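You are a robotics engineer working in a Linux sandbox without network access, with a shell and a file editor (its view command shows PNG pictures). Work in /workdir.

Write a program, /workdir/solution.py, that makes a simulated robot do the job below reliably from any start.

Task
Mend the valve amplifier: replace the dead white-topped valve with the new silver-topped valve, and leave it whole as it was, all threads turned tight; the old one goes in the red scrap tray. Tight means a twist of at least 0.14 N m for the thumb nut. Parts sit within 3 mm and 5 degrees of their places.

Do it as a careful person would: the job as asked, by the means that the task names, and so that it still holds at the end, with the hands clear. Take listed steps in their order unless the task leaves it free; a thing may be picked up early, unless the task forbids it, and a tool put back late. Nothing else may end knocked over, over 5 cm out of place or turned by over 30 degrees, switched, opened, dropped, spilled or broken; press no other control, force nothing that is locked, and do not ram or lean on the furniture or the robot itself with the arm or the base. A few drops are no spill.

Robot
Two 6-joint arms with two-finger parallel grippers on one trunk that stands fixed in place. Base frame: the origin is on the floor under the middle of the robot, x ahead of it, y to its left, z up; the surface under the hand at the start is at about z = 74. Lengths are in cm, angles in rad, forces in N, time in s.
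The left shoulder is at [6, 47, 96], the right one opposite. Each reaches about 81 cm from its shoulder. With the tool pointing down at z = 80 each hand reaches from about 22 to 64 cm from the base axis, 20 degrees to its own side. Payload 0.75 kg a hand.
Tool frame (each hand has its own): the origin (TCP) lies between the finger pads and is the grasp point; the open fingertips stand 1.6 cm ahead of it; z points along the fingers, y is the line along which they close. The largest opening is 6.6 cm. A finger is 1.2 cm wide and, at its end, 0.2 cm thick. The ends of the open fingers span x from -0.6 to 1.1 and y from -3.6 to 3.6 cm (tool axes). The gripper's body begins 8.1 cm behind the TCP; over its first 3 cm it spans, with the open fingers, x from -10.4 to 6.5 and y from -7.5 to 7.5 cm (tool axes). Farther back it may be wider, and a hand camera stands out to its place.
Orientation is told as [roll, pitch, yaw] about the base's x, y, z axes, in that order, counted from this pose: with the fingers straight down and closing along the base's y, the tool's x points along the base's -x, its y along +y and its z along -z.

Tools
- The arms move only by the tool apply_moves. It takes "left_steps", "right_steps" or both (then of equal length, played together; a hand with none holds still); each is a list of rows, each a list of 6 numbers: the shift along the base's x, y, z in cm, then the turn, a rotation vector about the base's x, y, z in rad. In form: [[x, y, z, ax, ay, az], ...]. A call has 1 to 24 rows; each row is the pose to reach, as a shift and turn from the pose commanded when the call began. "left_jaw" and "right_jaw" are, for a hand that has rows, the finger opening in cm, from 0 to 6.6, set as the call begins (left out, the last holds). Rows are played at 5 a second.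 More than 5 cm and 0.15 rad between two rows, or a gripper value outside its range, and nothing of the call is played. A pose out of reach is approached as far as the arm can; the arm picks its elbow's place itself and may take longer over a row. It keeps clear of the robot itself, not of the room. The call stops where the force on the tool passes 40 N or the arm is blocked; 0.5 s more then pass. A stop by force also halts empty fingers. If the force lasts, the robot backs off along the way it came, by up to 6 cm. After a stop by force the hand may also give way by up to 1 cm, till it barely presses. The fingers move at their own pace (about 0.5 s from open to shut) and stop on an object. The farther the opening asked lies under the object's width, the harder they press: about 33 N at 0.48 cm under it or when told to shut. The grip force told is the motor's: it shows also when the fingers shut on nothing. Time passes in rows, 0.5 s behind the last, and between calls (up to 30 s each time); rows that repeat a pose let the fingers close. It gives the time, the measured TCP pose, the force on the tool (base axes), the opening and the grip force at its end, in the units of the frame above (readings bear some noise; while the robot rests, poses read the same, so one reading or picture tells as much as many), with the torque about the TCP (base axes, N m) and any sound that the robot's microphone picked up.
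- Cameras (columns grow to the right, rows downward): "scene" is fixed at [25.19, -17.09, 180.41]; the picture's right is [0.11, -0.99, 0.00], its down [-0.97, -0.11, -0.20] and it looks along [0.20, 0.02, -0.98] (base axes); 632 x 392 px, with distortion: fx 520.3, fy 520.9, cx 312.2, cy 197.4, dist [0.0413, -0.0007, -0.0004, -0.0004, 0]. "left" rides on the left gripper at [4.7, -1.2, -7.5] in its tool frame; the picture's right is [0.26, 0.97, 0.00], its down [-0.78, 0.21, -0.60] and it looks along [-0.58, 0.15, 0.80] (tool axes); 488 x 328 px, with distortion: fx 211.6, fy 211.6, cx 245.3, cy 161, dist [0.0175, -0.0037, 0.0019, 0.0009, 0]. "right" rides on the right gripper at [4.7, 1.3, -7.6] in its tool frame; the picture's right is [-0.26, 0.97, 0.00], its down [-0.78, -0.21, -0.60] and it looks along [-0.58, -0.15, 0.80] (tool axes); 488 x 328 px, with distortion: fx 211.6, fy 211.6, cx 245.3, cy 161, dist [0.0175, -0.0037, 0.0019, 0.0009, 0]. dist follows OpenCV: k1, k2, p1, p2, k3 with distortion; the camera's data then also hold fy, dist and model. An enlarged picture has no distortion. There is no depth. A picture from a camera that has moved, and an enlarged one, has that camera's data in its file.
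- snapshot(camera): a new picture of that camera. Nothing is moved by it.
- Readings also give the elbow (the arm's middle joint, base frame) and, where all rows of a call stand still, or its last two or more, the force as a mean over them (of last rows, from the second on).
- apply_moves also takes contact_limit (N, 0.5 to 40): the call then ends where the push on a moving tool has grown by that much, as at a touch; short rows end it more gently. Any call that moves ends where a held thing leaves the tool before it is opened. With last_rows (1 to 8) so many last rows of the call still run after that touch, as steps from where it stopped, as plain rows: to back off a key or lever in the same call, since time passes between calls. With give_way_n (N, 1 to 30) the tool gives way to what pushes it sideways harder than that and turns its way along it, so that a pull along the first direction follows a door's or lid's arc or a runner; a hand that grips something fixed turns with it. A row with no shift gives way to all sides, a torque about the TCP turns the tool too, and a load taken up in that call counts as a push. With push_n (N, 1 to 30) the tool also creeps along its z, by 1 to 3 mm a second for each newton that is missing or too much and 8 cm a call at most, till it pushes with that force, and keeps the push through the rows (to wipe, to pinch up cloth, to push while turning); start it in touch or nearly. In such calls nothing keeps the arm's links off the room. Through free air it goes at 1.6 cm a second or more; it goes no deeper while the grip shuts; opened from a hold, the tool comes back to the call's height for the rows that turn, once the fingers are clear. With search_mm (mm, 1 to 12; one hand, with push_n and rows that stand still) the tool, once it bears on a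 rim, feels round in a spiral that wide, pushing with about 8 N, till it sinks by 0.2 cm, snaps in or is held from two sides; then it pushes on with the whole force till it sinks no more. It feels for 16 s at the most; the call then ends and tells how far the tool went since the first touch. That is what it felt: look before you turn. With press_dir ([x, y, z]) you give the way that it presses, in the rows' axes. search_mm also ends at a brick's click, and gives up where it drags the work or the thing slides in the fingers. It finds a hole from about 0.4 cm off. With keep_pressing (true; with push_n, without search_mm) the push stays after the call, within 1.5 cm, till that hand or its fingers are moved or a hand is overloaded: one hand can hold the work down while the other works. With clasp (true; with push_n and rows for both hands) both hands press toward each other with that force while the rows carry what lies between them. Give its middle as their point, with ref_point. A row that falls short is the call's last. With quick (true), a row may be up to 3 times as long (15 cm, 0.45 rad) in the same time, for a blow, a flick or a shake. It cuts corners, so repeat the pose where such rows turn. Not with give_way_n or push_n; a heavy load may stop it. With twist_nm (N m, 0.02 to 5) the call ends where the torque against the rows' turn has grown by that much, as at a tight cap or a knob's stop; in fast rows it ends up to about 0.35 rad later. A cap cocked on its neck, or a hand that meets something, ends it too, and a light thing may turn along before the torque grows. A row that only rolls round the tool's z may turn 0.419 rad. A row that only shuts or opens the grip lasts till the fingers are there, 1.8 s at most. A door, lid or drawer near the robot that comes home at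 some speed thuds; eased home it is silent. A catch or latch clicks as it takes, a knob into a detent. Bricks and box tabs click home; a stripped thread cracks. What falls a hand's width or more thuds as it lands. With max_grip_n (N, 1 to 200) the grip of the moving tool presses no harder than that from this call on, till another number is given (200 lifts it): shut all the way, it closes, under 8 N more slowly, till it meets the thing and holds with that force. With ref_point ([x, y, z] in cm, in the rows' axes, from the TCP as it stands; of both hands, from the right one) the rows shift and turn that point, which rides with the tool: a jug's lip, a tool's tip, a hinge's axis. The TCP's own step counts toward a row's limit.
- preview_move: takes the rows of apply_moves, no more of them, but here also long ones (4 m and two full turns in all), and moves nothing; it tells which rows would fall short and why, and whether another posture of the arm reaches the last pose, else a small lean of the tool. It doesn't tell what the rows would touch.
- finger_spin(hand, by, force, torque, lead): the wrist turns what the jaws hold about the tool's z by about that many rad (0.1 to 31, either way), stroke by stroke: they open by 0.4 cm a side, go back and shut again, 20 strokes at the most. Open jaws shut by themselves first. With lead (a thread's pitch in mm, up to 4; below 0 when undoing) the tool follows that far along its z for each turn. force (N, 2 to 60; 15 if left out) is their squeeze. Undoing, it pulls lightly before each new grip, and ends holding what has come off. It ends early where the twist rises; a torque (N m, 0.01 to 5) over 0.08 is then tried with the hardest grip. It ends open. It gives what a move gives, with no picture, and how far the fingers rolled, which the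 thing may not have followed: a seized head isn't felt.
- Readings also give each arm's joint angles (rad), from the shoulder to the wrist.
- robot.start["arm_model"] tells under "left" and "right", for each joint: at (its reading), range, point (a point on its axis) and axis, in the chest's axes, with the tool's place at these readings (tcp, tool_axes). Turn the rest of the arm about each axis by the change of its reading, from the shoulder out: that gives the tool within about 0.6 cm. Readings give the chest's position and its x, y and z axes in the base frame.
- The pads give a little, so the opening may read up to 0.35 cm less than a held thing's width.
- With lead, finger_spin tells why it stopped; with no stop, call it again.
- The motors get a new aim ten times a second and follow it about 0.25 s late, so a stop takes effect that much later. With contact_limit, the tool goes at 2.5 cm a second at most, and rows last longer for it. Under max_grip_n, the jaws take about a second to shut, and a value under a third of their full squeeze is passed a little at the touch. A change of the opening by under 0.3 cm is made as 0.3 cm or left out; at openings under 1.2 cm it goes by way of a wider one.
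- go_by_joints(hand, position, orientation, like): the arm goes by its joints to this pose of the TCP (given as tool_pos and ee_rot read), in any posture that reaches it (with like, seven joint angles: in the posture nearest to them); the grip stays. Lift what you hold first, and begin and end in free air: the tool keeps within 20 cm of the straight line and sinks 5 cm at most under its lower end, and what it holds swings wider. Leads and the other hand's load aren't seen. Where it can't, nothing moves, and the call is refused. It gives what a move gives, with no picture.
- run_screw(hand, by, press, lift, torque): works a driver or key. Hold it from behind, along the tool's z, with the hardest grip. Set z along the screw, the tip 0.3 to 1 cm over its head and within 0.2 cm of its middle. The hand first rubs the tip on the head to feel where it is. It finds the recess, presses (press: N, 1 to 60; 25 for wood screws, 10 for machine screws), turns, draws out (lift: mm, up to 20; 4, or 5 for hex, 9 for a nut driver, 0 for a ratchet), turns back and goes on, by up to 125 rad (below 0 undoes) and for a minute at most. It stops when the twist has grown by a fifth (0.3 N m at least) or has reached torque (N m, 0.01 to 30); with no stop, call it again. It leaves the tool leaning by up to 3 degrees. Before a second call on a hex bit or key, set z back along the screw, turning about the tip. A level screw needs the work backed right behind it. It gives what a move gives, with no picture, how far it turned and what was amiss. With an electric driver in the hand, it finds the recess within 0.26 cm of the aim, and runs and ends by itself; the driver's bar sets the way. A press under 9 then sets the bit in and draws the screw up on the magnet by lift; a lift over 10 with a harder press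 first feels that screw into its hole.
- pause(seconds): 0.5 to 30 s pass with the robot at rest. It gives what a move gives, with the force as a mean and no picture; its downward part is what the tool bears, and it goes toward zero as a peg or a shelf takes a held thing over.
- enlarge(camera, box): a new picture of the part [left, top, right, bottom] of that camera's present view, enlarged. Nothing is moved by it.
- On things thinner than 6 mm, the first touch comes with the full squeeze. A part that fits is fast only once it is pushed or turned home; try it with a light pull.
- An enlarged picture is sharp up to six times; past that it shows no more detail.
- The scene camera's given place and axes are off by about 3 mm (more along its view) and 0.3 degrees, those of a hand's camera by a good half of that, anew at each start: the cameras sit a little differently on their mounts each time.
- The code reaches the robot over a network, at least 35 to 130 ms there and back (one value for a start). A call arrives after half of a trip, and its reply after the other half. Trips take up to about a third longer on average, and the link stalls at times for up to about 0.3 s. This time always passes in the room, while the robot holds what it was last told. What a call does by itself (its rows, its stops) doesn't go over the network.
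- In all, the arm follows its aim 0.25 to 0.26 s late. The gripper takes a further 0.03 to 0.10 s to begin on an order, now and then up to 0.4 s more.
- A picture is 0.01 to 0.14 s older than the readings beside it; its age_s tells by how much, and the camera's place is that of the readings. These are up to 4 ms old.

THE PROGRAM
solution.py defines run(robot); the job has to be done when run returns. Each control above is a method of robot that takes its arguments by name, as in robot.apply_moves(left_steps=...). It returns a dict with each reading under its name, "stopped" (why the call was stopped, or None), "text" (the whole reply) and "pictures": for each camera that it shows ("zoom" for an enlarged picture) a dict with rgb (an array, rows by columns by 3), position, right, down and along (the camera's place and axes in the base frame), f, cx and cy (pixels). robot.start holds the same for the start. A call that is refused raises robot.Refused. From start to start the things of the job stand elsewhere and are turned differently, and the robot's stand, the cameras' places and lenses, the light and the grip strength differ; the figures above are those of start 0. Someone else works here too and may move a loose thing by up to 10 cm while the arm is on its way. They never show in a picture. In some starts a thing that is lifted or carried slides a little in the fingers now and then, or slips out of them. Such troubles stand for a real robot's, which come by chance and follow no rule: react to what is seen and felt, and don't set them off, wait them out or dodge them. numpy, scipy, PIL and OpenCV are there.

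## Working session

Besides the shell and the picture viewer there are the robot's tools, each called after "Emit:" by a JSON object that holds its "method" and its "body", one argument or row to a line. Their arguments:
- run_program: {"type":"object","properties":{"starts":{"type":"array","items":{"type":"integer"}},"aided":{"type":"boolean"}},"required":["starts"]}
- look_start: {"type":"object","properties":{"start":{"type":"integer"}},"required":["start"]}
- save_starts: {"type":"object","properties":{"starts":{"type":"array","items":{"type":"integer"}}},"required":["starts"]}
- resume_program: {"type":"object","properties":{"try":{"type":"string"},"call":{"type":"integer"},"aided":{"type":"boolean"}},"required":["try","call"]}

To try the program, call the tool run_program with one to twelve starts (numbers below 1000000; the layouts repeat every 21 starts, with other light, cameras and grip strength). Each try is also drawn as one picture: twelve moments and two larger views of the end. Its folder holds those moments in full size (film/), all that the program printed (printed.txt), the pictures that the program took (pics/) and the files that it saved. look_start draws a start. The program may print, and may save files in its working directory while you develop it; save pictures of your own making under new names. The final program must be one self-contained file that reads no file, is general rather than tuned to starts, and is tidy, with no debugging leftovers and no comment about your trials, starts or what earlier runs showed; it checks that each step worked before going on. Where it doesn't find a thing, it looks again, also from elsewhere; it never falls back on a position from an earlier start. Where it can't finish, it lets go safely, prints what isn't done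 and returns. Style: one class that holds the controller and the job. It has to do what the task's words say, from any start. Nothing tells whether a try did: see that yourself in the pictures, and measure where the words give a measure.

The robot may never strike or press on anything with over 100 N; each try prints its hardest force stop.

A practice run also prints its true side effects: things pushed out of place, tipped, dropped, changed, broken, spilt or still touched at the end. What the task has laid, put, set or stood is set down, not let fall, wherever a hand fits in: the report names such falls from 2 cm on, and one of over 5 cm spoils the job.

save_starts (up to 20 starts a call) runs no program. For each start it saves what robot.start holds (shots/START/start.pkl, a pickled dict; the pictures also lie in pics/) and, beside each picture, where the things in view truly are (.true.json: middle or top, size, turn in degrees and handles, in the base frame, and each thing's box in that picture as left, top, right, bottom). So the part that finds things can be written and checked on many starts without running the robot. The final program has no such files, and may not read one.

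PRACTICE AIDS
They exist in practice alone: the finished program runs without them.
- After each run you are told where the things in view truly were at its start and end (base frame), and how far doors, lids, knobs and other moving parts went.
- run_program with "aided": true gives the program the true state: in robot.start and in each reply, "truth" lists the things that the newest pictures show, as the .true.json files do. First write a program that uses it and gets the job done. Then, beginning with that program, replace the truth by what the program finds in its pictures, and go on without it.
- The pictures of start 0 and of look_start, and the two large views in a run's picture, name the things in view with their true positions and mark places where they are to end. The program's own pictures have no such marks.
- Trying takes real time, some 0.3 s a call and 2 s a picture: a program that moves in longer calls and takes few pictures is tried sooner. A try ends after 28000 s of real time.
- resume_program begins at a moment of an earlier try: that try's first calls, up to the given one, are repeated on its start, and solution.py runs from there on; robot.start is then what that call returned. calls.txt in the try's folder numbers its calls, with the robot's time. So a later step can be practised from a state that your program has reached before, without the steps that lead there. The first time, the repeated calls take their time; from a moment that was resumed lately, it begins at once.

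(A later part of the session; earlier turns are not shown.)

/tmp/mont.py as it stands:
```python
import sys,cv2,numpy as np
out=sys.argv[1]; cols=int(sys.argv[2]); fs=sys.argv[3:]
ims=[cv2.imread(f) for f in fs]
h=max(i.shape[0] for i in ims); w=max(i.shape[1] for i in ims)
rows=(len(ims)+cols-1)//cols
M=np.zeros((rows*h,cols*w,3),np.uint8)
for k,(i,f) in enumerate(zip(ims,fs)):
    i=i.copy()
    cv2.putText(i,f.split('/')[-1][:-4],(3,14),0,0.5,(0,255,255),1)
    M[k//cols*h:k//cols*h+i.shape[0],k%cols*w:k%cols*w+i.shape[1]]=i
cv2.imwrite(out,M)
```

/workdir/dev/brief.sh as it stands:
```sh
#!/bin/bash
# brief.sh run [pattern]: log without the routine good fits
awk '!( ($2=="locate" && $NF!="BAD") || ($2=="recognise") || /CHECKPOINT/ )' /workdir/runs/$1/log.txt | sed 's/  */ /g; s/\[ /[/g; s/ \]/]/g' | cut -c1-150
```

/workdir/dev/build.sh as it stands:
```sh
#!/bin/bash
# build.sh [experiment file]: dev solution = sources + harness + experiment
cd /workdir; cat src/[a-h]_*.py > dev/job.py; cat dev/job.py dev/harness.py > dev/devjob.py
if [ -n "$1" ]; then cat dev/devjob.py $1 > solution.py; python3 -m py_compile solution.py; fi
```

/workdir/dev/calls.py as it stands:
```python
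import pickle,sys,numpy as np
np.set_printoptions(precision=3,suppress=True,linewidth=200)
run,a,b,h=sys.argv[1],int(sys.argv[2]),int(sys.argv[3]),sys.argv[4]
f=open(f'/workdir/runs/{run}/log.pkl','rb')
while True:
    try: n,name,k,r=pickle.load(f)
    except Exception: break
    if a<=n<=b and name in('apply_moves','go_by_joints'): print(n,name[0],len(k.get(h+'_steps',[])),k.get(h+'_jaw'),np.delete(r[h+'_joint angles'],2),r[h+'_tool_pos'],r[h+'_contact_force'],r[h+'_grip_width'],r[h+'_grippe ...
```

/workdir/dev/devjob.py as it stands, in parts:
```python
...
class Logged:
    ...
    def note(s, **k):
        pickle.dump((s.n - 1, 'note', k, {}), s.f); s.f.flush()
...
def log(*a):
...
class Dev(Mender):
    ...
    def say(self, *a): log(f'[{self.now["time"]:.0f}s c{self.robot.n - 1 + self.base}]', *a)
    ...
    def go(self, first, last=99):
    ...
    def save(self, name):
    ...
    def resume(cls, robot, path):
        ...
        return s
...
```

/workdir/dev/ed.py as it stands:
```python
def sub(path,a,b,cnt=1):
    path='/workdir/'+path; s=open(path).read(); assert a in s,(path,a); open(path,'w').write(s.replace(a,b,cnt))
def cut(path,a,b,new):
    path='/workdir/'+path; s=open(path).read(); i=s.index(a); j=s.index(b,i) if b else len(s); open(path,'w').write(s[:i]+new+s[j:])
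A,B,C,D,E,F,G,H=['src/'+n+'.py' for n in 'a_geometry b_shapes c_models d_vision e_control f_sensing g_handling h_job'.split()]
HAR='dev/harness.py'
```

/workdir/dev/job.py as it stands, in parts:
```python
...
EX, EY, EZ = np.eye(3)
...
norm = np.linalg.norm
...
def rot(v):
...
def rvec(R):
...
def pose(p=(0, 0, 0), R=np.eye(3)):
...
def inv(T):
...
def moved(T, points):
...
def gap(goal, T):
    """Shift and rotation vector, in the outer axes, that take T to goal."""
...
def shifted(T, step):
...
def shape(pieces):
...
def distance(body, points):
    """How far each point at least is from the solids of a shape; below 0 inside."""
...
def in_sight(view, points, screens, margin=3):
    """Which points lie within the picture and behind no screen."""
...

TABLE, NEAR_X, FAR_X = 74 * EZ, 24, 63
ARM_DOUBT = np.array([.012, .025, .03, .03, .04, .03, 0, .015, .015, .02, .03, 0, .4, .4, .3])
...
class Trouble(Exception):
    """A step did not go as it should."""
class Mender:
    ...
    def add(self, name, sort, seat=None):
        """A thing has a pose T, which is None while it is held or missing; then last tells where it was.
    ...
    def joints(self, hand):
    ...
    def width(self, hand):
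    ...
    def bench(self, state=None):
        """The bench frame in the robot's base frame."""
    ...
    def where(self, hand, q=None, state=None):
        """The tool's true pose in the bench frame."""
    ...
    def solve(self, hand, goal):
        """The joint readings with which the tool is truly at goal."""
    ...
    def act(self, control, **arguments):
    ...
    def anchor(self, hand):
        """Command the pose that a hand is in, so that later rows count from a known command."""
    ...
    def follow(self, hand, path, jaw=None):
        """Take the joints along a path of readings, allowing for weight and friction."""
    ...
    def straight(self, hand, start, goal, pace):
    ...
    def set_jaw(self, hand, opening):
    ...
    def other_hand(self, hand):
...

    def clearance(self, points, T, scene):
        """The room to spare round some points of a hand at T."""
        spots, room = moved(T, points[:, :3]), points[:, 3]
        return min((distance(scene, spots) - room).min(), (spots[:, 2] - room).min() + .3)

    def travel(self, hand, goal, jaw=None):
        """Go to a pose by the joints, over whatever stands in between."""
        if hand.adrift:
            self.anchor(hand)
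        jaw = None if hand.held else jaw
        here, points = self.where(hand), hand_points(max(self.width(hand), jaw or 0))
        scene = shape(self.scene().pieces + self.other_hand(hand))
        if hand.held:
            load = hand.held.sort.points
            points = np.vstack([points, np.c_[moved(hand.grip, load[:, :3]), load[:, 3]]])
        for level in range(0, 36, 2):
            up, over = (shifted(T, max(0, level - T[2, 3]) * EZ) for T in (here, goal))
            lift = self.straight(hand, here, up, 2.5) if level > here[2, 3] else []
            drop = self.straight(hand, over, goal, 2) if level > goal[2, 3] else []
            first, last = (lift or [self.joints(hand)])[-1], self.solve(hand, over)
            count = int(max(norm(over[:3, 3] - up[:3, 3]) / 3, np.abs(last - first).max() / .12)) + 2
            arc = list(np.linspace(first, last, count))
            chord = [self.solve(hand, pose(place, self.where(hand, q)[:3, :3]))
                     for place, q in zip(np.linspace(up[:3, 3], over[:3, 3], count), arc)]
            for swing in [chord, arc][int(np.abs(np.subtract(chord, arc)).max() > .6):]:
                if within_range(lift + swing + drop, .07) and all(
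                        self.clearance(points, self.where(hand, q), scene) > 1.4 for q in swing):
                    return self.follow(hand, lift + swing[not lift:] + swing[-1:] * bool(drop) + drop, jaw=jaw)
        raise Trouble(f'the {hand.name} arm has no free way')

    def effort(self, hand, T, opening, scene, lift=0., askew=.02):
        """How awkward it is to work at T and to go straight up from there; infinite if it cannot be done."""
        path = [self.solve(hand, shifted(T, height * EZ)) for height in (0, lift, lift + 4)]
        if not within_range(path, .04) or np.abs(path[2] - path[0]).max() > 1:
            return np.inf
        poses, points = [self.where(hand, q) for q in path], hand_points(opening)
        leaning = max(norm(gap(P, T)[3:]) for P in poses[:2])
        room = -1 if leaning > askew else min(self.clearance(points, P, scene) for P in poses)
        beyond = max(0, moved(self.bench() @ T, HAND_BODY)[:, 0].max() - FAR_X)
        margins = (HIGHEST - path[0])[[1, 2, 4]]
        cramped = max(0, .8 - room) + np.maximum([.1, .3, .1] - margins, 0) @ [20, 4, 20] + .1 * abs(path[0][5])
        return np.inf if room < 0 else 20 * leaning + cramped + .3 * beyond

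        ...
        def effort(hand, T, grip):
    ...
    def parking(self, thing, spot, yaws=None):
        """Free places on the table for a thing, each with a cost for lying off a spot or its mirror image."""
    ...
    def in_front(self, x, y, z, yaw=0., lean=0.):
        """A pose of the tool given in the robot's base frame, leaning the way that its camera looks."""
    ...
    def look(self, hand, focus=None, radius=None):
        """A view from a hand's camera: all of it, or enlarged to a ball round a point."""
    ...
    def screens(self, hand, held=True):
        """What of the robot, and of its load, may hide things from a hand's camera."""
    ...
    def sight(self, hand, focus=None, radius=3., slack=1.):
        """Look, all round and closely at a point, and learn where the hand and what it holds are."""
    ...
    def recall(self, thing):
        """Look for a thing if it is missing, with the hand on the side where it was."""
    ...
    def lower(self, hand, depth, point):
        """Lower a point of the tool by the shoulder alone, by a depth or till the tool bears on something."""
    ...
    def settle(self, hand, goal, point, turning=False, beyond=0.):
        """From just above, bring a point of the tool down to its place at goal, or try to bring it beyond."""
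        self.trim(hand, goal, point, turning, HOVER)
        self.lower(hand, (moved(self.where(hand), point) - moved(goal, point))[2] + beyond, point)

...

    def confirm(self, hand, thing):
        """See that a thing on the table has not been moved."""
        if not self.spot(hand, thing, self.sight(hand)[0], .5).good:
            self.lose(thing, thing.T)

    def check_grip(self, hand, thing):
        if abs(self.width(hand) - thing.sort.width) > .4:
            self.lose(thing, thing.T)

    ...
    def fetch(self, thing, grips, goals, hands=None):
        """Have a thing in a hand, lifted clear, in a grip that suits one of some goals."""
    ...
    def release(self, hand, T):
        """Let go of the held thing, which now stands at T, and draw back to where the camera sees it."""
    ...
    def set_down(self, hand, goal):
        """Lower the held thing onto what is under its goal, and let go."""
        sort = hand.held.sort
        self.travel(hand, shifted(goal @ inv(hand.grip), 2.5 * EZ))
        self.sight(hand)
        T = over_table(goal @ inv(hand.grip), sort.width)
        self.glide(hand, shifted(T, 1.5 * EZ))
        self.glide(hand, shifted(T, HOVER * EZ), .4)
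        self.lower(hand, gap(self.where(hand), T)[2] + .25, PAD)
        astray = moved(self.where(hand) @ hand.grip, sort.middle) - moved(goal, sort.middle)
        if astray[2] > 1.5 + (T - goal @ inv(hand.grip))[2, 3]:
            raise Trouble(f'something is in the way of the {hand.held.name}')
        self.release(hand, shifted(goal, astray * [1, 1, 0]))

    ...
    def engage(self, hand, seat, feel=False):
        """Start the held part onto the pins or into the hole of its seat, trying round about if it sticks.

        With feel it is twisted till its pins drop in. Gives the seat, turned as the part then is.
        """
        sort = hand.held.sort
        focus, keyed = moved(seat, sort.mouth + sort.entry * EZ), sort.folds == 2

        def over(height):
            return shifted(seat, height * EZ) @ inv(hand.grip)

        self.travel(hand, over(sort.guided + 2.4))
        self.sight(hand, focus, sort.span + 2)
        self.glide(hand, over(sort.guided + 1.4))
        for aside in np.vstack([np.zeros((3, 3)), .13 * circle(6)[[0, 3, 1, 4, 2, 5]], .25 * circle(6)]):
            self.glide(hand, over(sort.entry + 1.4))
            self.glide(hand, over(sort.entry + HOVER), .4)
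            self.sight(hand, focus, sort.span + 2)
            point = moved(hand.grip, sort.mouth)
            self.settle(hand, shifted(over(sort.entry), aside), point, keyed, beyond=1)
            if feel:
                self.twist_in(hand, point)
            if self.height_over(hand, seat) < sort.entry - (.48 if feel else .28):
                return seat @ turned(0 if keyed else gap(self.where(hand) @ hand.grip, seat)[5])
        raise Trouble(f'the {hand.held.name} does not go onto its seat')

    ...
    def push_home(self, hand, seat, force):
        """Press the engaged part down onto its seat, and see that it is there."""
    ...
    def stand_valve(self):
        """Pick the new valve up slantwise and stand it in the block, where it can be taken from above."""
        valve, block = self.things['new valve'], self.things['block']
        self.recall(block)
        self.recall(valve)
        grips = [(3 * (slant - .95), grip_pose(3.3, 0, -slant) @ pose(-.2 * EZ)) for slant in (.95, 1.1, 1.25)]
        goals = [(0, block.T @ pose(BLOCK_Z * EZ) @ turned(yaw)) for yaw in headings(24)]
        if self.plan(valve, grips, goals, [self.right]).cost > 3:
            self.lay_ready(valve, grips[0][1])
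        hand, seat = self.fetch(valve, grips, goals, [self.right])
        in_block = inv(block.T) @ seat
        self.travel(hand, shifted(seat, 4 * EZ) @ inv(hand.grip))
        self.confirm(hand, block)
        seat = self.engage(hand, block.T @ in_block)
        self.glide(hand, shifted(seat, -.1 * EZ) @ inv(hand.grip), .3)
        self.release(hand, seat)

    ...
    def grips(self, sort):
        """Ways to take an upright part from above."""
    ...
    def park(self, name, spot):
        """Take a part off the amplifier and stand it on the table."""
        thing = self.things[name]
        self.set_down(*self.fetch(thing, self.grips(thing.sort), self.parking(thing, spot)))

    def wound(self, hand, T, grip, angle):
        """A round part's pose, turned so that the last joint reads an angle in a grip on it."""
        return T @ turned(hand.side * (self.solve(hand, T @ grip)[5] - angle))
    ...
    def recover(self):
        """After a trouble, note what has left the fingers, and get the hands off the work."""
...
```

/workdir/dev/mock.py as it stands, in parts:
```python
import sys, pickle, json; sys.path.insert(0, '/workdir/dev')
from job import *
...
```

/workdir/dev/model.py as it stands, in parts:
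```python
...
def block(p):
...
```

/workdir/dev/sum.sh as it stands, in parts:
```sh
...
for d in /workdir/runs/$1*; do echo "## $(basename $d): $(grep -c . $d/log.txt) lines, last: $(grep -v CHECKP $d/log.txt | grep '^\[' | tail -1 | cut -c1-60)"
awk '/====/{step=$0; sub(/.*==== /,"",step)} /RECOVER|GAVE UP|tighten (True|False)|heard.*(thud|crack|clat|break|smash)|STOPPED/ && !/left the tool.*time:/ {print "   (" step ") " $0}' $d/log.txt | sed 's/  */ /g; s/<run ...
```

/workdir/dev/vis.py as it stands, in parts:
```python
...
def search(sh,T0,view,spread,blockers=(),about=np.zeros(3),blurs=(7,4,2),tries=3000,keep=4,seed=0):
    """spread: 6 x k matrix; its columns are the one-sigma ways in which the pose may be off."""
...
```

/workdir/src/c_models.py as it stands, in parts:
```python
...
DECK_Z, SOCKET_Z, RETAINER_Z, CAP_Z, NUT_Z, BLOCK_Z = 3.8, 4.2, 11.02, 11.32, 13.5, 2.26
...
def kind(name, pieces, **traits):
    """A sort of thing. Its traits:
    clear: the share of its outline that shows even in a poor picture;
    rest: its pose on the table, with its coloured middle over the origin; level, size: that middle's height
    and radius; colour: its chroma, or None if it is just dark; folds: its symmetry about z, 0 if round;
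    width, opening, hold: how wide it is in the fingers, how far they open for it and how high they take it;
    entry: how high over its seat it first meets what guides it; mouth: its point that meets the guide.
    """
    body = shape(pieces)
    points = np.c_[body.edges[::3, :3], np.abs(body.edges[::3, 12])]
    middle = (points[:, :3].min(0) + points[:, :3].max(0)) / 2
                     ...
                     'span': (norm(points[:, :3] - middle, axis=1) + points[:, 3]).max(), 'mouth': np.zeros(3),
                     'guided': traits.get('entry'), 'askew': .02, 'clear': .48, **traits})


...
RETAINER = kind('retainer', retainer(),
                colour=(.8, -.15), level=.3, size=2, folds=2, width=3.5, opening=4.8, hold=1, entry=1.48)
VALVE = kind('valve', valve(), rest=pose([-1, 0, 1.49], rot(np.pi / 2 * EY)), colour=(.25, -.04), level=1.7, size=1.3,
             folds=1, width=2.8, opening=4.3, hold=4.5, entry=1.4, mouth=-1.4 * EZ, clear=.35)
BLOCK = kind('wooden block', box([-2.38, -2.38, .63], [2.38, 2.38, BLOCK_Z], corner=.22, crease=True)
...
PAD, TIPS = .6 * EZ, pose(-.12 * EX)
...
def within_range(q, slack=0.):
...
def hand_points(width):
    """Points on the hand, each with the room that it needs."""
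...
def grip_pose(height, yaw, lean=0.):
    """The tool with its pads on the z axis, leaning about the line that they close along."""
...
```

```bash
cd /workdir && cat > /tmp/e2.py <<'E'
import sys; sys.path.insert(0,'/workdir/dev')
from ed import *
cut(E, "    def clearance(self", "    def effort(self", '''    def clearance(self, points, T, scene):
        """The room to spare round some points of a hand at T; there is none at the robot's own body."""
        spots, room = moved(T, points[:, :3]), points[:, 3]
        if moved(self.bench(), spots)[:, 0].min() < BODY_X:
            return -1
        return min((distance(scene, spots) - room).min(), (spots[:, 2] - room).min() + .3)

    def swings(self, hand, start, goal):
        """Paths of the joints between two poses: with the tool going straight, and with each joint turning evenly."""
        first, last = self.joints(hand) if start is None else self.solve(hand, start), self.solve(hand, goal)
        ends = [self.where(hand, q)[:3, 3] for q in (first, last)]
        arc = np.linspace(first, last, int(max(norm(ends[1] - ends[0]) / 3, np.abs(last - first).max() / .12)) + 2)
        yield [pose(place, self.where(hand, q)[:3, :3]) for place, q in zip(np.linspace(*ends, len(arc)), arc)], arc
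        yield [self.where(hand, q) for q in arc], arc

    def travel(self, hand, goal, jaw=None):
        """Go to a pose by the lowest way over whatever stands in between."""
        if hand.adrift:
            self.anchor(hand)
        jaw = None if hand.held else jaw
        here, points = self.where(hand), hand_points(max(self.width(hand), jaw or 0))
        scene = shape(self.scene().pieces + self.other_hand(hand))
        if hand.held:
            load = hand.held.sort.points
            points = np.vstack([points, np.c_[moved(hand.grip, load[:, :3]), load[:, 3]]])
        rises = (np.arange(0, max(1, 35 - T[2, 3]), 2.5) for T in (here, goal))
        for first, last in sorted(product(*rises), key=norm):
            up, over = shifted(here, first * EZ), shifted(goal, last * EZ)
            for poses, arc in self.swings(hand, up if first else None, over):
                if all(self.clearance(points, T, scene) > 1.4 for T in poses):
                    swing = [self.solve(hand, T) for T in poses[1:]]
                    path = self.straight(hand, here, up, 2.5) * bool(first) + swing
                    path += (swing[-1:] + self.straight(hand, over, goal, 2)) * bool(last)
                    if within_range(path, .07) and np.abs(swing - arc[1:]).max() < .6:
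                        return self.follow(hand, path, jaw=jaw)
        raise Trouble(f'the {hand.name} arm has no free way')

''')
sub(E, "TABLE, NEAR_X, FAR_X = 74 * EZ, 24, 63", "TABLE, BODY_X, NEAR_X, FAR_X = 74 * EZ, 12, 24, 63")
sub(G, """        self.lower(hand, (moved(self.where(hand), point) - moved(goal, point))[2] + beyond, point)""",
 """        self.lower(hand, max(0, (moved(self.where(hand), point) - moved(goal, point))[2] + beyond), point)""")
sub(G, """        self.lower(hand, gap(self.where(hand), T)[2] + .25, PAD)
""", """        self.lower(hand, max(0, gap(self.where(hand), T)[2] + .25), PAD)
        if moved(T, hand_points(sort.width)[:, :3])[:, 2].min() < .1:
            self.lower(hand, -.25, PAD)
""")
cut(G, "    def confirm(self", "    def check_grip(", "")
sub(G, "< sort.entry - (.48 if feel else .28):", "< sort.started:")
sub(C, "'guided': traits.get('entry'),", "'guided': traits.get('entry'), 'started': traits.get('entry', 0) - .28,\n                    ")
sub(C, "mouth=-1.4 * EZ, clear=.35)", "started=.92, mouth=-1.4 * EZ, clear=.35)")
sub(H, "for slant in (.95, 1.1, 1.25)]", "for slant in (.95, 1.1)]")
cut(H, "        in_block = inv(block.T) @ seat", "        self.release(hand, seat)", """        seat = self.engage(hand, seat)
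        self.push_home(hand, seat, 2)
""")
sub(H, """        thing = self.things[name]
        self.set_down(*self.fetch(thing, self.grips(thing.sort), self.parking(thing, spot)))
""", """        thing = self.things[name]
        self.recall(thing)
        if thing.T is None or thing.T[2, 3] > DECK_Z - 1:
            self.set_down(*self.fetch(thing, self.grips(thing.sort), self.parking(thing, spot)))
""")
E
python3 /tmp/e2.py && cat > /tmp/drop.py <<'E'
def run(robot):
    s = Dev.resume(Logged(robot), '/workdir/runs/035_start87/state_8.pkl')
    rng = np.random.default_rng(SEED)
    hand = s.right; out = []
    def truth():
        return [(t['name'], np.array(t['centre']), t.get('yaw'), t.get('tilt')) for t in s.robot.truth or [] if t['name'] in ('thumb nut', 'push-on cap', 'valve retainer')]
    for name, xy in DROPS:
        th = s.things[name]
        try:
            s.fetch(th, s.grips(th.sort), [(0, th.T)], [hand])
            T = pose([*xy]) @ grip_pose(0, rng.uniform(-.6, .6), rng.uniform(-.5, .5)) @ pose(R=rot(rng.uniform(-.3, .3) * EX))
            s.travel(hand, T); s.sight(hand)
            s.set_jaw(hand, 5.5); hand.held = None; th.last = s.where(hand)[:3, 3]; th.fitted = False
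            s.act('pause', seconds=3)
            s.say('dropped', name, th.last)
        except Trouble as e: s.say('trouble', e); s.recover()
    s.save('D')
    for x, y, z, yaw, lean in LOOKS:
        s.travel(hand, s.in_front(x, y, z, yaw, lean), jaw=6.6); v = s.sight(hand)[0]; tr = truth(); s.say('look', v.nv, tr)
        s.robot.note(truth=tr, nvt=v.nv)
        for n, c, yaw, tl in tr:
            p = moved(inv(s.bench()), c)
            if in_sight(v, p[None], s.screens(hand)).all() and tl is not None:
                w = s.look(hand, p, 1.7 * (7 if 'ret' in n else 1.3) + 1); s.robot.note(nvt=w.nv, item=(n, p, yaw, tl)); log('   close', w.nv, n, p, yaw, tl)
SEED = 1
DROPS = [('right nut', (-8, -24, 12)), ('right cap', (-14, -28, 12)), ('left cap', (-10, -34, 12)), ('retainer', (-3, -14, 14))]
LOOKS = [(33, -30, 98, 0, 0), (35, -30, 92, 2, 0), (33, -14, 108, 0, .12), (38, -36, 88, -1.5, 0)]
E
dev/build.sh /tmp/drop.py; grep CHECKPOINT runs/035_start87/log.txt | sed -n '7,9p'
```

```text
[412s c243] CHECKPOINT 7
[448s c273] CHECKPOINT 8
[453s c275] CHECKPOINT 9
```

Emit:
{"method": "resume_program", "body": {
  "try": "035_start87",
  "call": 273,
  "aided": true
}}

```text
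start 87: the program ran to its end; ended at 565 s after 99 calls; force stops 0; side effects: none; picture: runs/036_start87/film.png
truly, at the start (base frame, cm): valve cage middle [45.7, -5.0, 82.6], turned -90.0 degrees; silver-topped valve middle [45.7, -2.6, 81.1], turned -90.0 degrees; silver-topped valve middle [37.1, -30.9, 75.5], turned -127.0 degrees; thumb nut middle [45.7, 2.8, 88.2], turned -90.0 degrees; thumb nut middle [45.7, -12.8, 88.2], turned -90.0 degrees; dead white-topped valve middle [45.7, -7.4, 81.1], turned -90.0 degrees; amp scrap top [46.0, 18.2, 74.4], turned -90.0 degrees; red scrap tray middle [46.0, 18.2, 75.4], turned -90.0 degrees; amplifier chassis middle [48.0, -5.0, 81.3], turned -90.0 degrees
truly, at the end (base frame, cm): valve retainer middle [40.1, -20.4, 74.5], turned 162.0 degrees; valve cage middle [28.5, -3.2, 78.9], turned -90.0 degrees; silver-topped valve middle [45.6, -2.6, 81.1], turned -90.0 degrees; silver-topped valve middle [45.5, -27.0, 79.1], turned -58.0 degrees; push-on cap middle [40.6, -38.7, 74.7], turned 86.0 degrees; push-on cap middle [30.2, -32.5, 74.7], turned -100.0 degrees; thumb nut middle [33.5, 11.3, 74.7], turned -149.0 degrees; thumb nut middle [36.0, -28.3, 74.7], turned 171.0 degrees; dead white-topped valve middle [45.7, -7.4, 81.1], turned -90.0 degrees; amp scrap top [46.0, 18.2, 74.4], turned -90.0 degrees; amplifier chassis middle [47.9, -5.0, 81.3], turned -90.0 degrees; red scrap tray middle [46.0, 18.2, 75.4], turned -90.0 degrees; amplifier leaflet middle [75.9, -15.9, 87.3], turned -77.0 degrees; cream coil middle [47.5, 64.0, 74.6], turned -86.0 degrees
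```

```bash
cd /workdir && grep "dropped\|close\|trouble\|heard" runs/036_start87/log.txt | cut -c1-120; python3 /tmp/mont.py /tmp/m.png 4 $(grep close runs/036_start87/log.txt | awk '{printf "runs/036_start87/v%03d.png ", $2}') && python3 -c "
import cv2; i=cv2.imread('/tmp/m.png'); cv2.imwrite('/tmp/m.png', cv2.resize(i,None,fx=.75,fy=.75,interpolation=cv2.INTER_AREA))"
```

```text
     heard: thud call 16
[470s c290] dropped right nut [ -7.8  -24.1   12.12]
     heard: thud call 37
[496s c311] dropped right cap [-14.08 -27.8   12.67]
     heard: thud call 58
[519s c332] dropped left cap [-10.06 -34.02  12.36]
     heard: thud call 76
[546s c350] dropped retainer [ -2.79 -14.12  14.4 ]
   close 67 valve retainer [ -5.26 -15.32   0.77] 162.0 175
   close 68 push-on cap [ -4.78 -33.62   0.97] 86.0 90
   close 69 push-on cap [-15.17 -27.41   0.97] -100.0 90
   close 70 thumb nut [ -9.37 -23.22   0.97] 171.0 0
   close 72 valve retainer [ -5.24 -15.33   0.77] 162.0 175
   close 73 push-on cap [-15.13 -27.43   0.97] -100.0 90
   close 74 thumb nut [-11.84  16.37   0.97] -149.0 0
   close 75 thumb nut [ -9.33 -23.23   0.97] 171.0 0
   close 77 valve retainer [ -5.24 -15.33   0.77] 162.0 175
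   close 78 push-on cap [ -4.73 -33.63   0.97] 86.0 90
   close 79 push-on cap [-15.13 -27.44   0.97] -100.0 90
   close 80 thumb nut [ -9.33 -23.23   0.97] 171.0 0
   close 82 push-on cap [ -4.73 -33.63   0.97] 86.0 90
   close 83 push-on cap [-15.13 -27.44   0.97] -100.0 90
```

View /tmp/m.png

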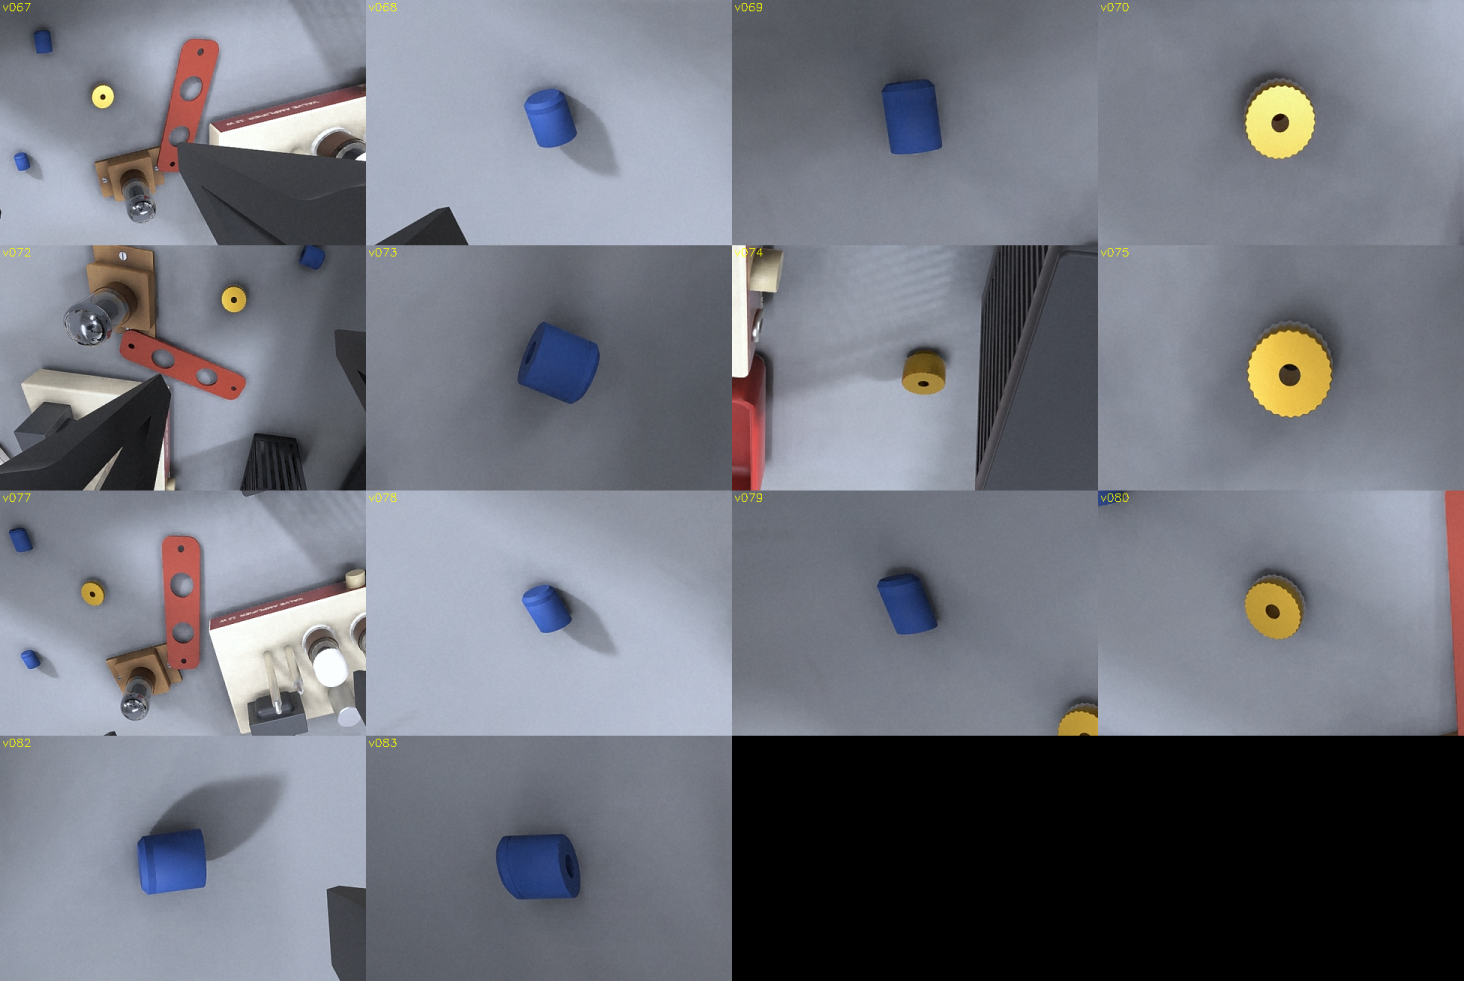

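```bash
cd /workdir && grep "CHECKPOINT 7" runs/035_start102/log.txt; cat > /tmp/t.py <<'E'
def run(robot):
    s = Dev.resume(Logged(robot), '/workdir/runs/035_start102/state_7.pkl')
    RETAINER.hold = .3
    _rise = s.rise
    def rise(hand, *a):
        _rise(hand, *a)
        if hand.held: s.sight(hand)
    s.rise = rise
    s.go(7, 8)
E
dev/build.sh /tmp/t.py; grep -h "inspect retainer" runs/035_start{84,87,88,91,100,101,104}/log.txt | cut -c1-90 | awk 'NR%3==1'
```

```text
[423s c263] CHECKPOINT 7
  v60 inspect retainer 0.71 n152 [ 0.22 -0.   -0.02] [-0.  -0.7 -0.2] 
  v99 inspect retainer 0.80 n153 [ 0.03 -0.01 -0.1 ] [ 0.  -1.2  0.1] 
  v78 inspect retainer 0.72 n312 [-0.04 -0.01  0.08] [-0.1 -0.7 -0.9] 
  v82 inspect retainer 0.72 n155 [-0.02 -0.02  0.07] [-0.1 -2.  -0.6] 
  v85 inspect retainer 0.73 n304 [-0.   -0.02 -0.09] [-0.1 -0.7 -0.3] 
  v50 inspect retainer 0.73 n152 [ 0.12 -0.01 -0.12] [ 0.  -0.6  0.4] 
  v80 inspect retainer 0.79 n152 [-0.06 -0.01 -0.19] [ 0.  -1.2 -0.3] 
  v84 inspect retainer 0.72 n307 [ 0.   -0.01  0.01] [-0.1 -0.3 -0.1] 
  v89 inspect retainer 0.76 n305 [ 0.   -0.01  0.01] [-0.1 -1.1 -0. ] 
  v93 inspect retainer 0.79 n153 [ 0.   -0.01  0.01] [-0.1 -1.2 -0. ] 
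  v95 inspect retainer 0.71 n309 [ 0.06 -0.01 -0.14] [ 0.  -0.4  0.6] 
  v99 inspect retainer 0.75 n153 [ 0.04 -0.01 -0.14] [ 0.  -1.2  0.5] 
  v91 inspect retainer 0.77 n316 [-0.01 -0.01 -0.04] [-0.2 -0.3  0.4] 
```

Emit:
{"method": "resume_program", "body": {
  "try": "035_start102",
  "call": 263
}}

```text
start 102: the program ran to its end; ended at 436 s after 8 calls; force stops 0; side effects: none; picture: runs/037_start102/film.png
truly, at the start (base frame, cm): valve cage middle [45.7, -15.0, 82.6], turned -90.0 degrees; silver-topped valve middle [45.7, -12.6, 81.1], turned -90.0 degrees; silver-topped valve middle [30.9, -18.3, 75.5], turned 175.0 degrees; thumb nut middle [45.7, -7.2, 88.2], turned -90.0 degrees; thumb nut middle [45.7, -22.8, 88.2], turned -90.0 degrees; dead white-topped valve middle [45.7, -17.4, 81.1], turned -90.0 degrees; amp scrap top [46.0, 8.2, 74.4], turned -90.0 degrees; red scrap tray middle [46.0, 8.2, 75.4], turned -90.0 degrees; amplifier chassis middle [47.9, -15.0, 81.3], turned -90.0 degrees
truly, at the end (base frame, cm): valve retainer middle [45.6, -15.0, 85.1], turned -90.0 degrees; valve cage middle [28.4, -13.3, 78.9], turned -90.0 degrees; silver-topped valve middle [45.6, -12.6, 81.1], turned -90.0 degrees; silver-topped valve middle [45.4, -37.0, 79.1], turned 69.0 degrees; push-on cap middle [28.3, -38.1, 74.8], turned 45.0 degrees; push-on cap middle [28.4, -33.2, 74.8], turned -136.0 degrees; thumb nut middle [33.7, 0.8, 74.7], turned -137.0 degrees; thumb nut middle [33.3, -35.8, 74.7], turned -173.0 degrees; dead white-topped valve middle [45.6, -17.4, 81.1], turned -90.0 degrees; amp scrap top [46.0, 8.2, 74.4], turned -90.0 degrees; amplifier chassis middle [47.9, -15.0, 81.3], turned -90.0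 degrees; pickup cover middle [51.5, 41.5, 74.9], turned -90.0 degrees; cream coil middle [47.5, 54.0, 74.6], turned -86.0 degrees; black coil middle [54.0, 54.0, 74.6], turned -93.0 degrees
Trouble: there is no good grip for the retainer.
Trouble: there is no good grip for the retainer.
Trouble: there is no good grip for the retainer.
Trouble: there is no good grip for the retainer.
Trouble: there is no good grip for the retainer.
```

```bash
cd /workdir && cat > /tmp/t.py <<'E'
def run(robot):
    s = Dev.resume(Logged(robot), '/workdir/runs/035_start102/state_7.pkl')
    RETAINER.hold = .3
    th = s.things['retainer']
    hand, _ = s.fetch(th, s.grips(RETAINER), [(0, th.T)]); s.sight(hand)
    s.go(7, 8)
E
dev/build.sh /tmp/t.py
```

```text
(no output)
```

Emit:
{"method": "resume_program", "body": {
  "try": "035_start102",
  "call": 263
}}

```text
start 102: the program ran to its end; ended at 455 s after 30 calls; force stops 0; side effects: none; picture: runs/038_start102/film.png
truly, at the start (base frame, cm): valve cage middle [45.7, -15.0, 82.6], turned -90.0 degrees; silver-topped valve middle [45.7, -12.6, 81.1], turned -90.0 degrees; silver-topped valve middle [30.9, -18.3, 75.5], turned 175.0 degrees; thumb nut middle [45.7, -7.2, 88.2], turned -90.0 degrees; thumb nut middle [45.7, -22.8, 88.2], turned -90.0 degrees; dead white-topped valve middle [45.7, -17.4, 81.1], turned -90.0 degrees; amp scrap top [46.0, 8.2, 74.4], turned -90.0 degrees; red scrap tray middle [46.0, 8.2, 75.4], turned -90.0 degrees; amplifier chassis middle [47.9, -15.0, 81.3], turned -90.0 degrees
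truly, at the end (base frame, cm): valve retainer middle [33.3, -47.5, 74.2], turned -90.0 degrees; valve cage middle [28.4, -13.3, 78.9], turned -90.0 degrees; silver-topped valve middle [45.6, -12.6, 81.1], turned -90.0 degrees; silver-topped valve middle [45.4, -37.0, 79.1], turned 69.0 degrees; push-on cap middle [28.3, -38.1, 74.8], turned 45.0 degrees; push-on cap middle [28.4, -33.2, 74.8], turned -136.0 degrees; thumb nut middle [33.7, 0.8, 74.7], turned -137.0 degrees; thumb nut middle [33.3, -35.8, 74.7], turned -173.0 degrees; dead white-topped valve middle [45.6, -17.4, 81.1], turned -90.0 degrees; amp scrap top [46.0, 8.2, 74.4], turned -90.0 degrees; amplifier chassis middle [47.9, -15.0, 81.3], turned -90.0 degrees; pickup cover middle [51.5, 41.5, 74.9], turned -90.0 degrees; cream coil middle [47.5, 54.0, 74.6], turned -86.0 degrees; black coil middle [54.0, 54.0, 74.6], turned -93.0 degrees
```

```bash
cd /workdir && dev/brief.sh 038_start102 | head -24; python3 dev/calls.py 038_start102 10 24 right
```

```text
[423s c263] plan retainer 0.19 0.1s right [0.72 0.64 1.31 -0.06 1.15 -0.93] -> [0. 0. 11.02] [0.72 0.64 1.31 -0.06 1.15 -0.93]
 v60 spot retainer 0.82 n168 [0. 0.01 11.04] by [0. 0.01 0.02] [-0.1 -0. 0.] 
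 trim [-0.12 0.03 0.5] -> [0.11 -0.04 0.44] [-0.1 -0.2 0.1] 7 calls
 settled [0.1 -0.18 0.21] [-1.9 -1.6 1.7]
[439s c278] grasp retainer 3.5 [0. 1.2 -0.7]
 v61 inspect retainer 0.74 n150 [0.23 -0.01 -0.02] [0. -0.5 -0.6] 
[442s c281] ==== 7 lift the retainer off
[442s c281] plan retainer 1.13 0.0s right -> [-12. -33. 0.] [0.02 0.33 2.42 -0.1 0.35 -1.58]
 v62 locate r 0.77 n8 far 0.5 [-0.12 0. -0.03] [-0. 0.2 0.2] BAD
 v62 inspect retainer 0.71 n149 [0.24 -0.01 -0.03] [0. -0.4 -0.6] 
[453s c289] release retainer off [-0. -0. 0.79] force [5.7 -0.1 -5.3]
 v63 locate r 0.77 n7 far 0.4 [-0.1 0. -0.02] [-0. 0.2 0.2] BAD
 v64 spot retainer 0.73 n174 [-12.37 -32.96 0.1] by [-0.07 -0.02 0.1] [0.3 0. 0.2] 
10 a 3 None [ 0.719  0.632  1.283 -0.066  1.185 -0.922] [45.64, -13.94, 86.62] [0.8, 1.2, 3.8] 4.74 0.2 -0.02 
11 a 1 None [ 0.719  0.632  1.286 -0.059  1.176 -0.925] [45.64, -13.83, 86.49] [-1.4, -0.1, 3.0] 4.74 0.1 0.01 
12 a 1 None [ 0.719  0.634  1.292 -0.068  1.169 -0.923] [45.7, -13.95, 86.34] [3.7, 3.2, 2.7] 4.74 0.0 -0.03 
13 a 1 None [ 0.717  0.635  1.295 -0.068  1.168 -0.92 ] [45.66, -14.02, 86.18] [-5.9, -4.9, 0.2] 4.74 0.0 0.02 
14 a 1 None [ 0.717  0.637  1.295 -0.068  1.168 -0.918] [45.65, -14.02, 86.05] [-1.9, -1.6, 1.7] 4.74 0.0 -0.01 
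15 a 2 0 [ 0.719  0.637  1.297 -0.068  1.168 -0.915] [45.61, -14.03, 86.0] [0.0, 1.2, -0.7] 3.5 32.8 -0.02 
16 a 5 None [ 0.719  0.613  1.267 -0.068  1.22  -0.916] [45.62, -14.05, 88.09] [4.2, 3.1, -4.6] 3.5 33.3 -0.01 
17 a 2 None [ 0.719  0.599  1.237 -0.068  1.264 -0.916] [45.7, -14.01, 89.63] [1.4, 0.8, -6.6] 3.5 33.1 0.03 
19 a 20 None [ 0.012  0.241  2.414 -0.093  0.443 -1.595] [33.92, -47.43, 77.28] [2.1, 0.4, 4.6] 3.5 32.6 0.02 
21 a 1 None [ 0.012  0.251  2.414 -0.086  0.431 -1.595] [33.92, -47.35, 76.98] [1.1, 0.0, 3.7] 3.5 33.1 0.1 
22 a 3 None [ 0.012  0.286  2.416 -0.089  0.394 -1.587] [33.91, -47.31, 76.01] [0.5, 1.1, 5.0] 3.5 33.4 -0.04 
23 a 1 None [ 0.014  0.293  2.417 -0.089  0.389 -1.59 ] [33.73, -47.28, 75.78] [1.7, -1.0, 3.9] 3.5 33.2 -0.07 
24 a 1 None [ 0.021  0.302  2.419 -0.103  0.389 -1.569] [33.53, -47.22, 75.57] [0.2, -0.2, 2.8] 3.5 32.6 -0.04 
```

```bash
cd /workdir && python3 - <<'E'
import sys; sys.path.insert(0,'/workdir/dev')
from mock import *
from log import load
import glob,re
for d in sorted(glob.glob('runs/03[045]*')):
    out=[]; step=''
    seen=set()
    for l in open(d+'/log.txt'):
        if '====' in l: step=l.split('==== ')[1].split()[0]
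        m=re.search(r'inspect (.*?) (\d\.\d\d) n(\d+) \[(.*?)\] \[(.*?)\]',l)
        if m:
            v=np.array(m[4].split(),float); a=np.array(m[5].split(),float)
            if (abs(v[2])>.33 or abs(v[0])>.4 or abs(a[1])>4) and (step,m[1]) not in seen: seen.add((step,m[1])); out.append(f'{step}:{m[1]} {m[2]} x{v[0]:+.2f} z{v[2]:+.2f} p{a[1]:+.0f}')
    print(d[5:],' | '.join(out))
E
```

```text
030_start42 1:new valve 0.63 x-0.29 z+0.40 p-1 | 14:cage 0.89 x-0.15 z+0.46 p+0
030_start43 
030_start54 
030_start62 
034_start64 
034_start65 10:new valve 0.60 x-0.45 z-0.12 p-0 | 11:retainer 0.68 x-0.09 z-0.62 p-1
034_start67 
034_start68 
034_start69 
034_start70 10:new valve 0.71 x-0.45 z-0.07 p+1
034_start71 
034_start72 
034_start73 10:new valve 0.70 x+0.15 z-0.03 p+4
034_start74 10:new valve 0.80 x-0.54 z-0.20 p+1 | 14:cage 0.92 x-0.00 z+0.35 p+0
034_start78 
034_start82 
035_start100 16:left nut 0.52 x-0.08 z+0.35 p+0
035_start101 
035_start102 
035_start104 7:retainer 0.66 x+0.18 z-0.42 p-1 | 9:right valve 0.77 x+0.07 z-0.50 p+0
035_start84 
035_start87 
035_start88 1:new valve 0.74 x+0.16 z-0.36 p+0
035_start91 
035_start94 
035_start96 
035_start97 1:new valve 0.80 x+0.22 z-0.35 p-1
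035_start98 
```

```bash
cd /workdir && python3 - <<'E'
import sys; sys.path.insert(0,'/workdir/dev')
from mock import *
import glob,re
for d in sorted(glob.glob('runs/03[045]*')):
    out=[]; step=''
    seen=set()
    for l in open(d+'/log.txt'):
        if '====' in l: step=l.split('==== ')[1].split()[0]
        if 'grasp' in l: seen=set()
        m=re.search(r'inspect (.*?) (\d\.\d\d) n(\d+) \[(.*?)\] \[(.*?)\]',l)
        if m and not seen:
            v=np.array(m[4].split(),float); seen.add(1); out.append(f'{m[1].split()[-1][0].upper() if "cage" in m[1] else m[1].split()[-1][0]}{v[2]*10:+.0f}')
        if 'left the tool' in l and 'RECOVER' in l: out.append('DROP')
    print(d[5:].replace('_start',':'),' '.join(out))
E
```

```text
030:42 v-2 v+4 n+0 n-1 n-0 C-0 c+0 c+0 r-1 v-3 v+2 v+0 r+1 c+1 c+1 C+5 n-0 DROP DROP DROP DROP DROP
030:43 v-2
030:54 v-1 v-2 n+1 n+1 C+1 c+0 c+0 r+0 v-2 v+0 v+1 r-0 c-0 c+0 C-2 n-0 DROP DROP DROP DROP DROP
030:62 v-1 v-2 n-0 n+0 DROP DROP n+0 n+0 C-0 c+0 c+0 r-0 v-3 v+0 v-0 r-0 c-0 c+0 DROP
034:64 v-3 v-0 n+0 n+0 C-1 c-0 c-0 r-0 v-2 v-0 v+1 r-0 c+0 c-0 C-2 DROP
034:65 v+0 n+0 DROP DROP n-0 C+0 c-0 c-0 r-0 v+0 v+0 v-2 r-6 c+0 c-0 C-0 n-0 n-1
034:67 v-3 v-3 n+0 n-0 C-1 c+0 c-0 r-2
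034:68 v+1 v-2 n+0 n-2 C+0 c-0 c-0 r-0 v-1 v+2 v+0 r-1 c-0 c-1 C-0 n-1 n-0
034:69 v-1 n-0 n+0 C-2 c-0 c+0 DROP
034:70 v-0 n+0 n+0 C+0 c-1 c+0 r-1 v-3 v+1 v+1 r+1 c+0 c+0 C-1 n+1
034:71 v+2 v-1 n+1 n-0 C-1 c-0 c-0 r-1 v-2 v+0 v-0 r-0 c-0 c-0 C-1 n-1 n-2
034:72 v+0 n+1 n+0 C+0 c+0 c+0 r-2 v-2 v-0 v+1 DROP
034:73 v-2 n+0 n+1 C+0 c-0 c-0 r-1 r+0 v-2 v-0 v+0 r+1 c+1 c+0 C-1 n+0 n+1
034:74 v-3 v+1 n-1 n-0 C-2 c+0 c+0 r-1 v-2 v-1 v-0 DROP v+0 r-0 c-0 c+0 C+4 n-0 n-1
034:78 v-1 n+0 n-1 C-1 c+0 c-1 r-3 v-2 v-0 v+0 r-1 c+0 c+0 C-0 n-1 n-0
034:82 v-1 n+0 n+0 C-0 c+0 c+0 r-1 v-2 v+1 v+0 r-1 c-1 c+0 C-2 n-1 n+0
035:100 v+1 n-0 n-2 C-0 c-0 c-0 r-0 v-3 v-0 v-1 r+0 c+1 c+0 C+3 n+3 n+4
035:101 v-0 v+1 n-0 n-1 C-0 c-0 c-0 r-0 v-3 v+1 v-0 r-1 c-1 c+1 C-1 n-2 n-2
035:102 v+0 v-1 n+0 n-0 C-0 c-0 c+0 DROP
035:104 v-1 v-2 n+0 n-1 C-0 c-0 c-0 r-4 v-5 v-0 v-0 r-0 c+0 c-0 C-0 n-0 n+2
035:84 v-0 v+3 n+0 n-0 C-0 c-0 c-0 r-0 v-2 v+1 v+0 r-1 c-0 c+0 C-2 n-0 n-2
035:87 v-2 n-0 n-1 C+0 c-0 c-0 r+0 v-3 v+2 v-0 r+1 c-1 c-1 C-1 n+0 n+3
035:88 v-3 v-3 n+1 n+1 C+1 c-0 c-0 r+0 v-2 v-1 v+1 r-1 c-1 c-0 C-2 n-1 n+1
035:91 v-1 n-0 n-0 C-1 c-0 c-0 r-1 v-3 v-0 v-0 r-2 c-0 c-1 C-2 n-1 n-1
035:94 v-0
035:96 v-1 v-3 n+1 n+0 C-0 c+0 c-1 r-2 r-0 r-0 v-2 v+2
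035:97 v-3
035:98 v-3 n-0 n-2 C+0 c+0 c-0 r-1 v-2 v-1 v+0 r-0 c+1 c+1 C+2 n+0 n-1
```

```bash
cd /workdir && cat > /tmp/t.py <<'E'
def run(robot):
    r = robot.enlarge(camera='right', box=[160, 20, 400, 180]); cv2.imwrite('a0.png', r['pictures']['zoom']['rgb'][:, :, ::-1])
    for k in range(10):
        d = -1 if k % 2 == 0 else 1
        r = robot.apply_moves(right_steps=[[d * 2 * (i + 1), d * 2 * (i + 1), 0, 0, 0, 0] for i in range(3)])
        print(k, r['time'], r['right_grip_width'], r['stopped'])
        r = robot.enlarge(camera='right', box=[160, 20, 400, 180]); cv2.imwrite(f'a{k+1}.png', r['pictures']['zoom']['rgb'][:, :, ::-1])
E
dev/build.sh /tmp/t.py
```

```text
(no output)
```

Emit:
{"method": "resume_program", "body": {
  "try": "035_start102",
  "call": 278
}}

```text
start 102: the program ran to its end; ended at 454 s after 21 calls; force stops 0; side effects: amp retainer is still touched; picture: runs/039_start102/film.png
truly, at the start (base frame, cm): valve cage middle [45.7, -15.0, 82.6], turned -90.0 degrees; silver-topped valve middle [45.7, -12.6, 81.1], turned -90.0 degrees; silver-topped valve middle [30.9, -18.3, 75.5], turned 175.0 degrees; thumb nut middle [45.7, -7.2, 88.2], turned -90.0 degrees; thumb nut middle [45.7, -22.8, 88.2], turned -90.0 degrees; dead white-topped valve middle [45.7, -17.4, 81.1], turned -90.0 degrees; amp scrap top [46.0, 8.2, 74.4], turned -90.0 degrees; red scrap tray middle [46.0, 8.2, 75.4], turned -90.0 degrees; amplifier chassis middle [47.9, -15.0, 81.3], turned -90.0 degrees
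truly, at the end (base frame, cm): valve retainer middle [45.9, -15.4, 90.2], turned -90.0 degrees; valve cage middle [28.4, -13.3, 78.9], turned -90.0 degrees; silver-topped valve middle [45.6, -12.6, 81.1], turned -90.0 degrees; push-on cap middle [28.3, -38.1, 74.8], turned 45.0 degrees; push-on cap middle [28.4, -33.2, 74.8], turned -136.0 degrees; thumb nut middle [33.7, 0.8, 74.7], turned -137.0 degrees; thumb nut middle [33.3, -35.8, 74.7], turned -173.0 degrees; dead white-topped valve middle [45.6, -17.4, 81.1], turned -90.0 degrees; amp scrap top [46.0, 8.2, 74.4], turned -90.0 degrees; amplifier chassis middle [47.9, -15.0, 81.3], turned -90.0 degrees; red scrap tray middle [46.0, 8.2, 75.4], turned -90.0 degrees; amplifier leaflet middle [74.1, -10.3, 87.3], turned -89.0 degrees; pickup cover middle [51.5, 41.5, 74.9], turned -90.0 degrees; cream coil middle [47.5, 54.0, 74.6], turned -86.0 degrees; black coil middle [54.0, 54.0, 74.6], turned -93.0 degrees
0 442.7 3.5 None
1 444.0 3.5 None
2 445.2 3.5 None
3 446.5 3.5 None
4 447.7 3.5 None
5 449.0 3.5 None
6 450.3 3.5 None
7 451.6 3.5 None
8 452.8 3.5 None
9 454.1 3.5 None
```

```bash
cd /workdir && cat > /tmp/t.py <<'E'
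def run(robot):
    f = open('/workdir/runs/035_start102/log.pkl', 'rb')
    while True:
        n, name, k, r = pickle.load(f)
        if n == 279 and name == 'apply_moves': break
    rows = np.array(k['right_steps']); last = np.zeros(6)
    for i in range(0, 14):
        row = np.r_[rows[i, :3] - last[:3], rvec(rot(rows[i, 3:]) @ rot(last[3:]).T)]; last = rows[i]
        r = robot.apply_moves(right_steps=[list(row)])
        print(i, r['time'], r['right_tool_pos'], r['right_grip_width'], r['stopped'])
        r = robot.enlarge(camera='right', box=[130, 30, 330, 165]); cv2.imwrite(f'a{i:02d}.png', r['pictures']['zoom']['rgb'][:, :, ::-1])
E
dev/build.sh /tmp/t.py
```

```text
(no output)
```

Emit:
{"method": "resume_program", "body": {
  "try": "035_start102",
  "call": 278
}}

```text
start 102: the program ran to its end; ended at 454 s after 28 calls; force stops 0; side effects: amp retainer is still touched; picture: runs/040_start102/film.png
truly, at the start (base frame, cm): valve cage middle [45.7, -15.0, 82.6], turned -90.0 degrees; silver-topped valve middle [45.7, -12.6, 81.1], turned -90.0 degrees; silver-topped valve middle [30.9, -18.3, 75.5], turned 175.0 degrees; thumb nut middle [45.7, -7.2, 88.2], turned -90.0 degrees; thumb nut middle [45.7, -22.8, 88.2], turned -90.0 degrees; dead white-topped valve middle [45.7, -17.4, 81.1], turned -90.0 degrees; amp scrap top [46.0, 8.2, 74.4], turned -90.0 degrees; red scrap tray middle [46.0, 8.2, 75.4], turned -90.0 degrees; amplifier chassis middle [47.9, -15.0, 81.3], turned -90.0 degrees
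truly, at the end (base frame, cm): valve retainer middle [33.8, -48.1, 90.4], turned -90.0 degrees; valve cage middle [28.4, -13.3, 78.9], turned -90.0 degrees; silver-topped valve middle [45.6, -12.6, 81.1], turned -90.0 degrees; silver-topped valve middle [45.4, -37.0, 79.1], turned 69.0 degrees; push-on cap middle [28.3, -38.1, 74.8], turned 45.0 degrees; push-on cap middle [28.4, -33.2, 74.8], turned -136.0 degrees; thumb nut middle [33.7, 0.8, 74.7], turned -137.0 degrees; thumb nut middle [33.3, -35.8, 74.7], turned -173.0 degrees; dead white-topped valve middle [45.6, -17.4, 81.1], turned -90.0 degrees; amp scrap top [46.0, 8.2, 74.4], turned -90.0 degrees; pickup cover middle [51.5, 41.5, 74.9], turned -90.0 degrees; cream coil middle [47.5, 54.0, 74.6], turned -86.0 degrees; amplifier chassis middle [47.9, -15.0, 81.3], turned -90.0 degrees; black coil middle [54.0, 54.0, 74.6], turned -93.0 degrees
0 442.2 [45.44, -14.03, 91.99] 3.5 None
1 443.1 [45.44, -14.03, 92.04] 3.5 None
2 443.9 [44.61, -16.8, 92.04] 3.5 None
3 444.8 [43.71, -19.69, 92.04] 3.5 None
4 445.7 [42.87, -22.47, 92.01] 3.5 None
5 446.5 [41.74, -25.04, 92.14] 3.5 None
6 447.4 [40.88, -27.79, 92.29] 3.5 None
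7 448.3 [39.84, -30.65, 92.38] 3.5 None
8 449.1 [38.9, -33.5, 92.17] 3.5 None
9 450.0 [38.02, -36.5, 92.15] 3.5 None
10 450.9 [36.94, -39.19, 92.02] 3.5 None
11 451.7 [36.05, -42.07, 92.09] 3.5 None
12 452.6 [34.94, -45.02, 92.0] 3.5 None
13 453.4 [33.89, -47.99, 92.03] 3.5 None
```

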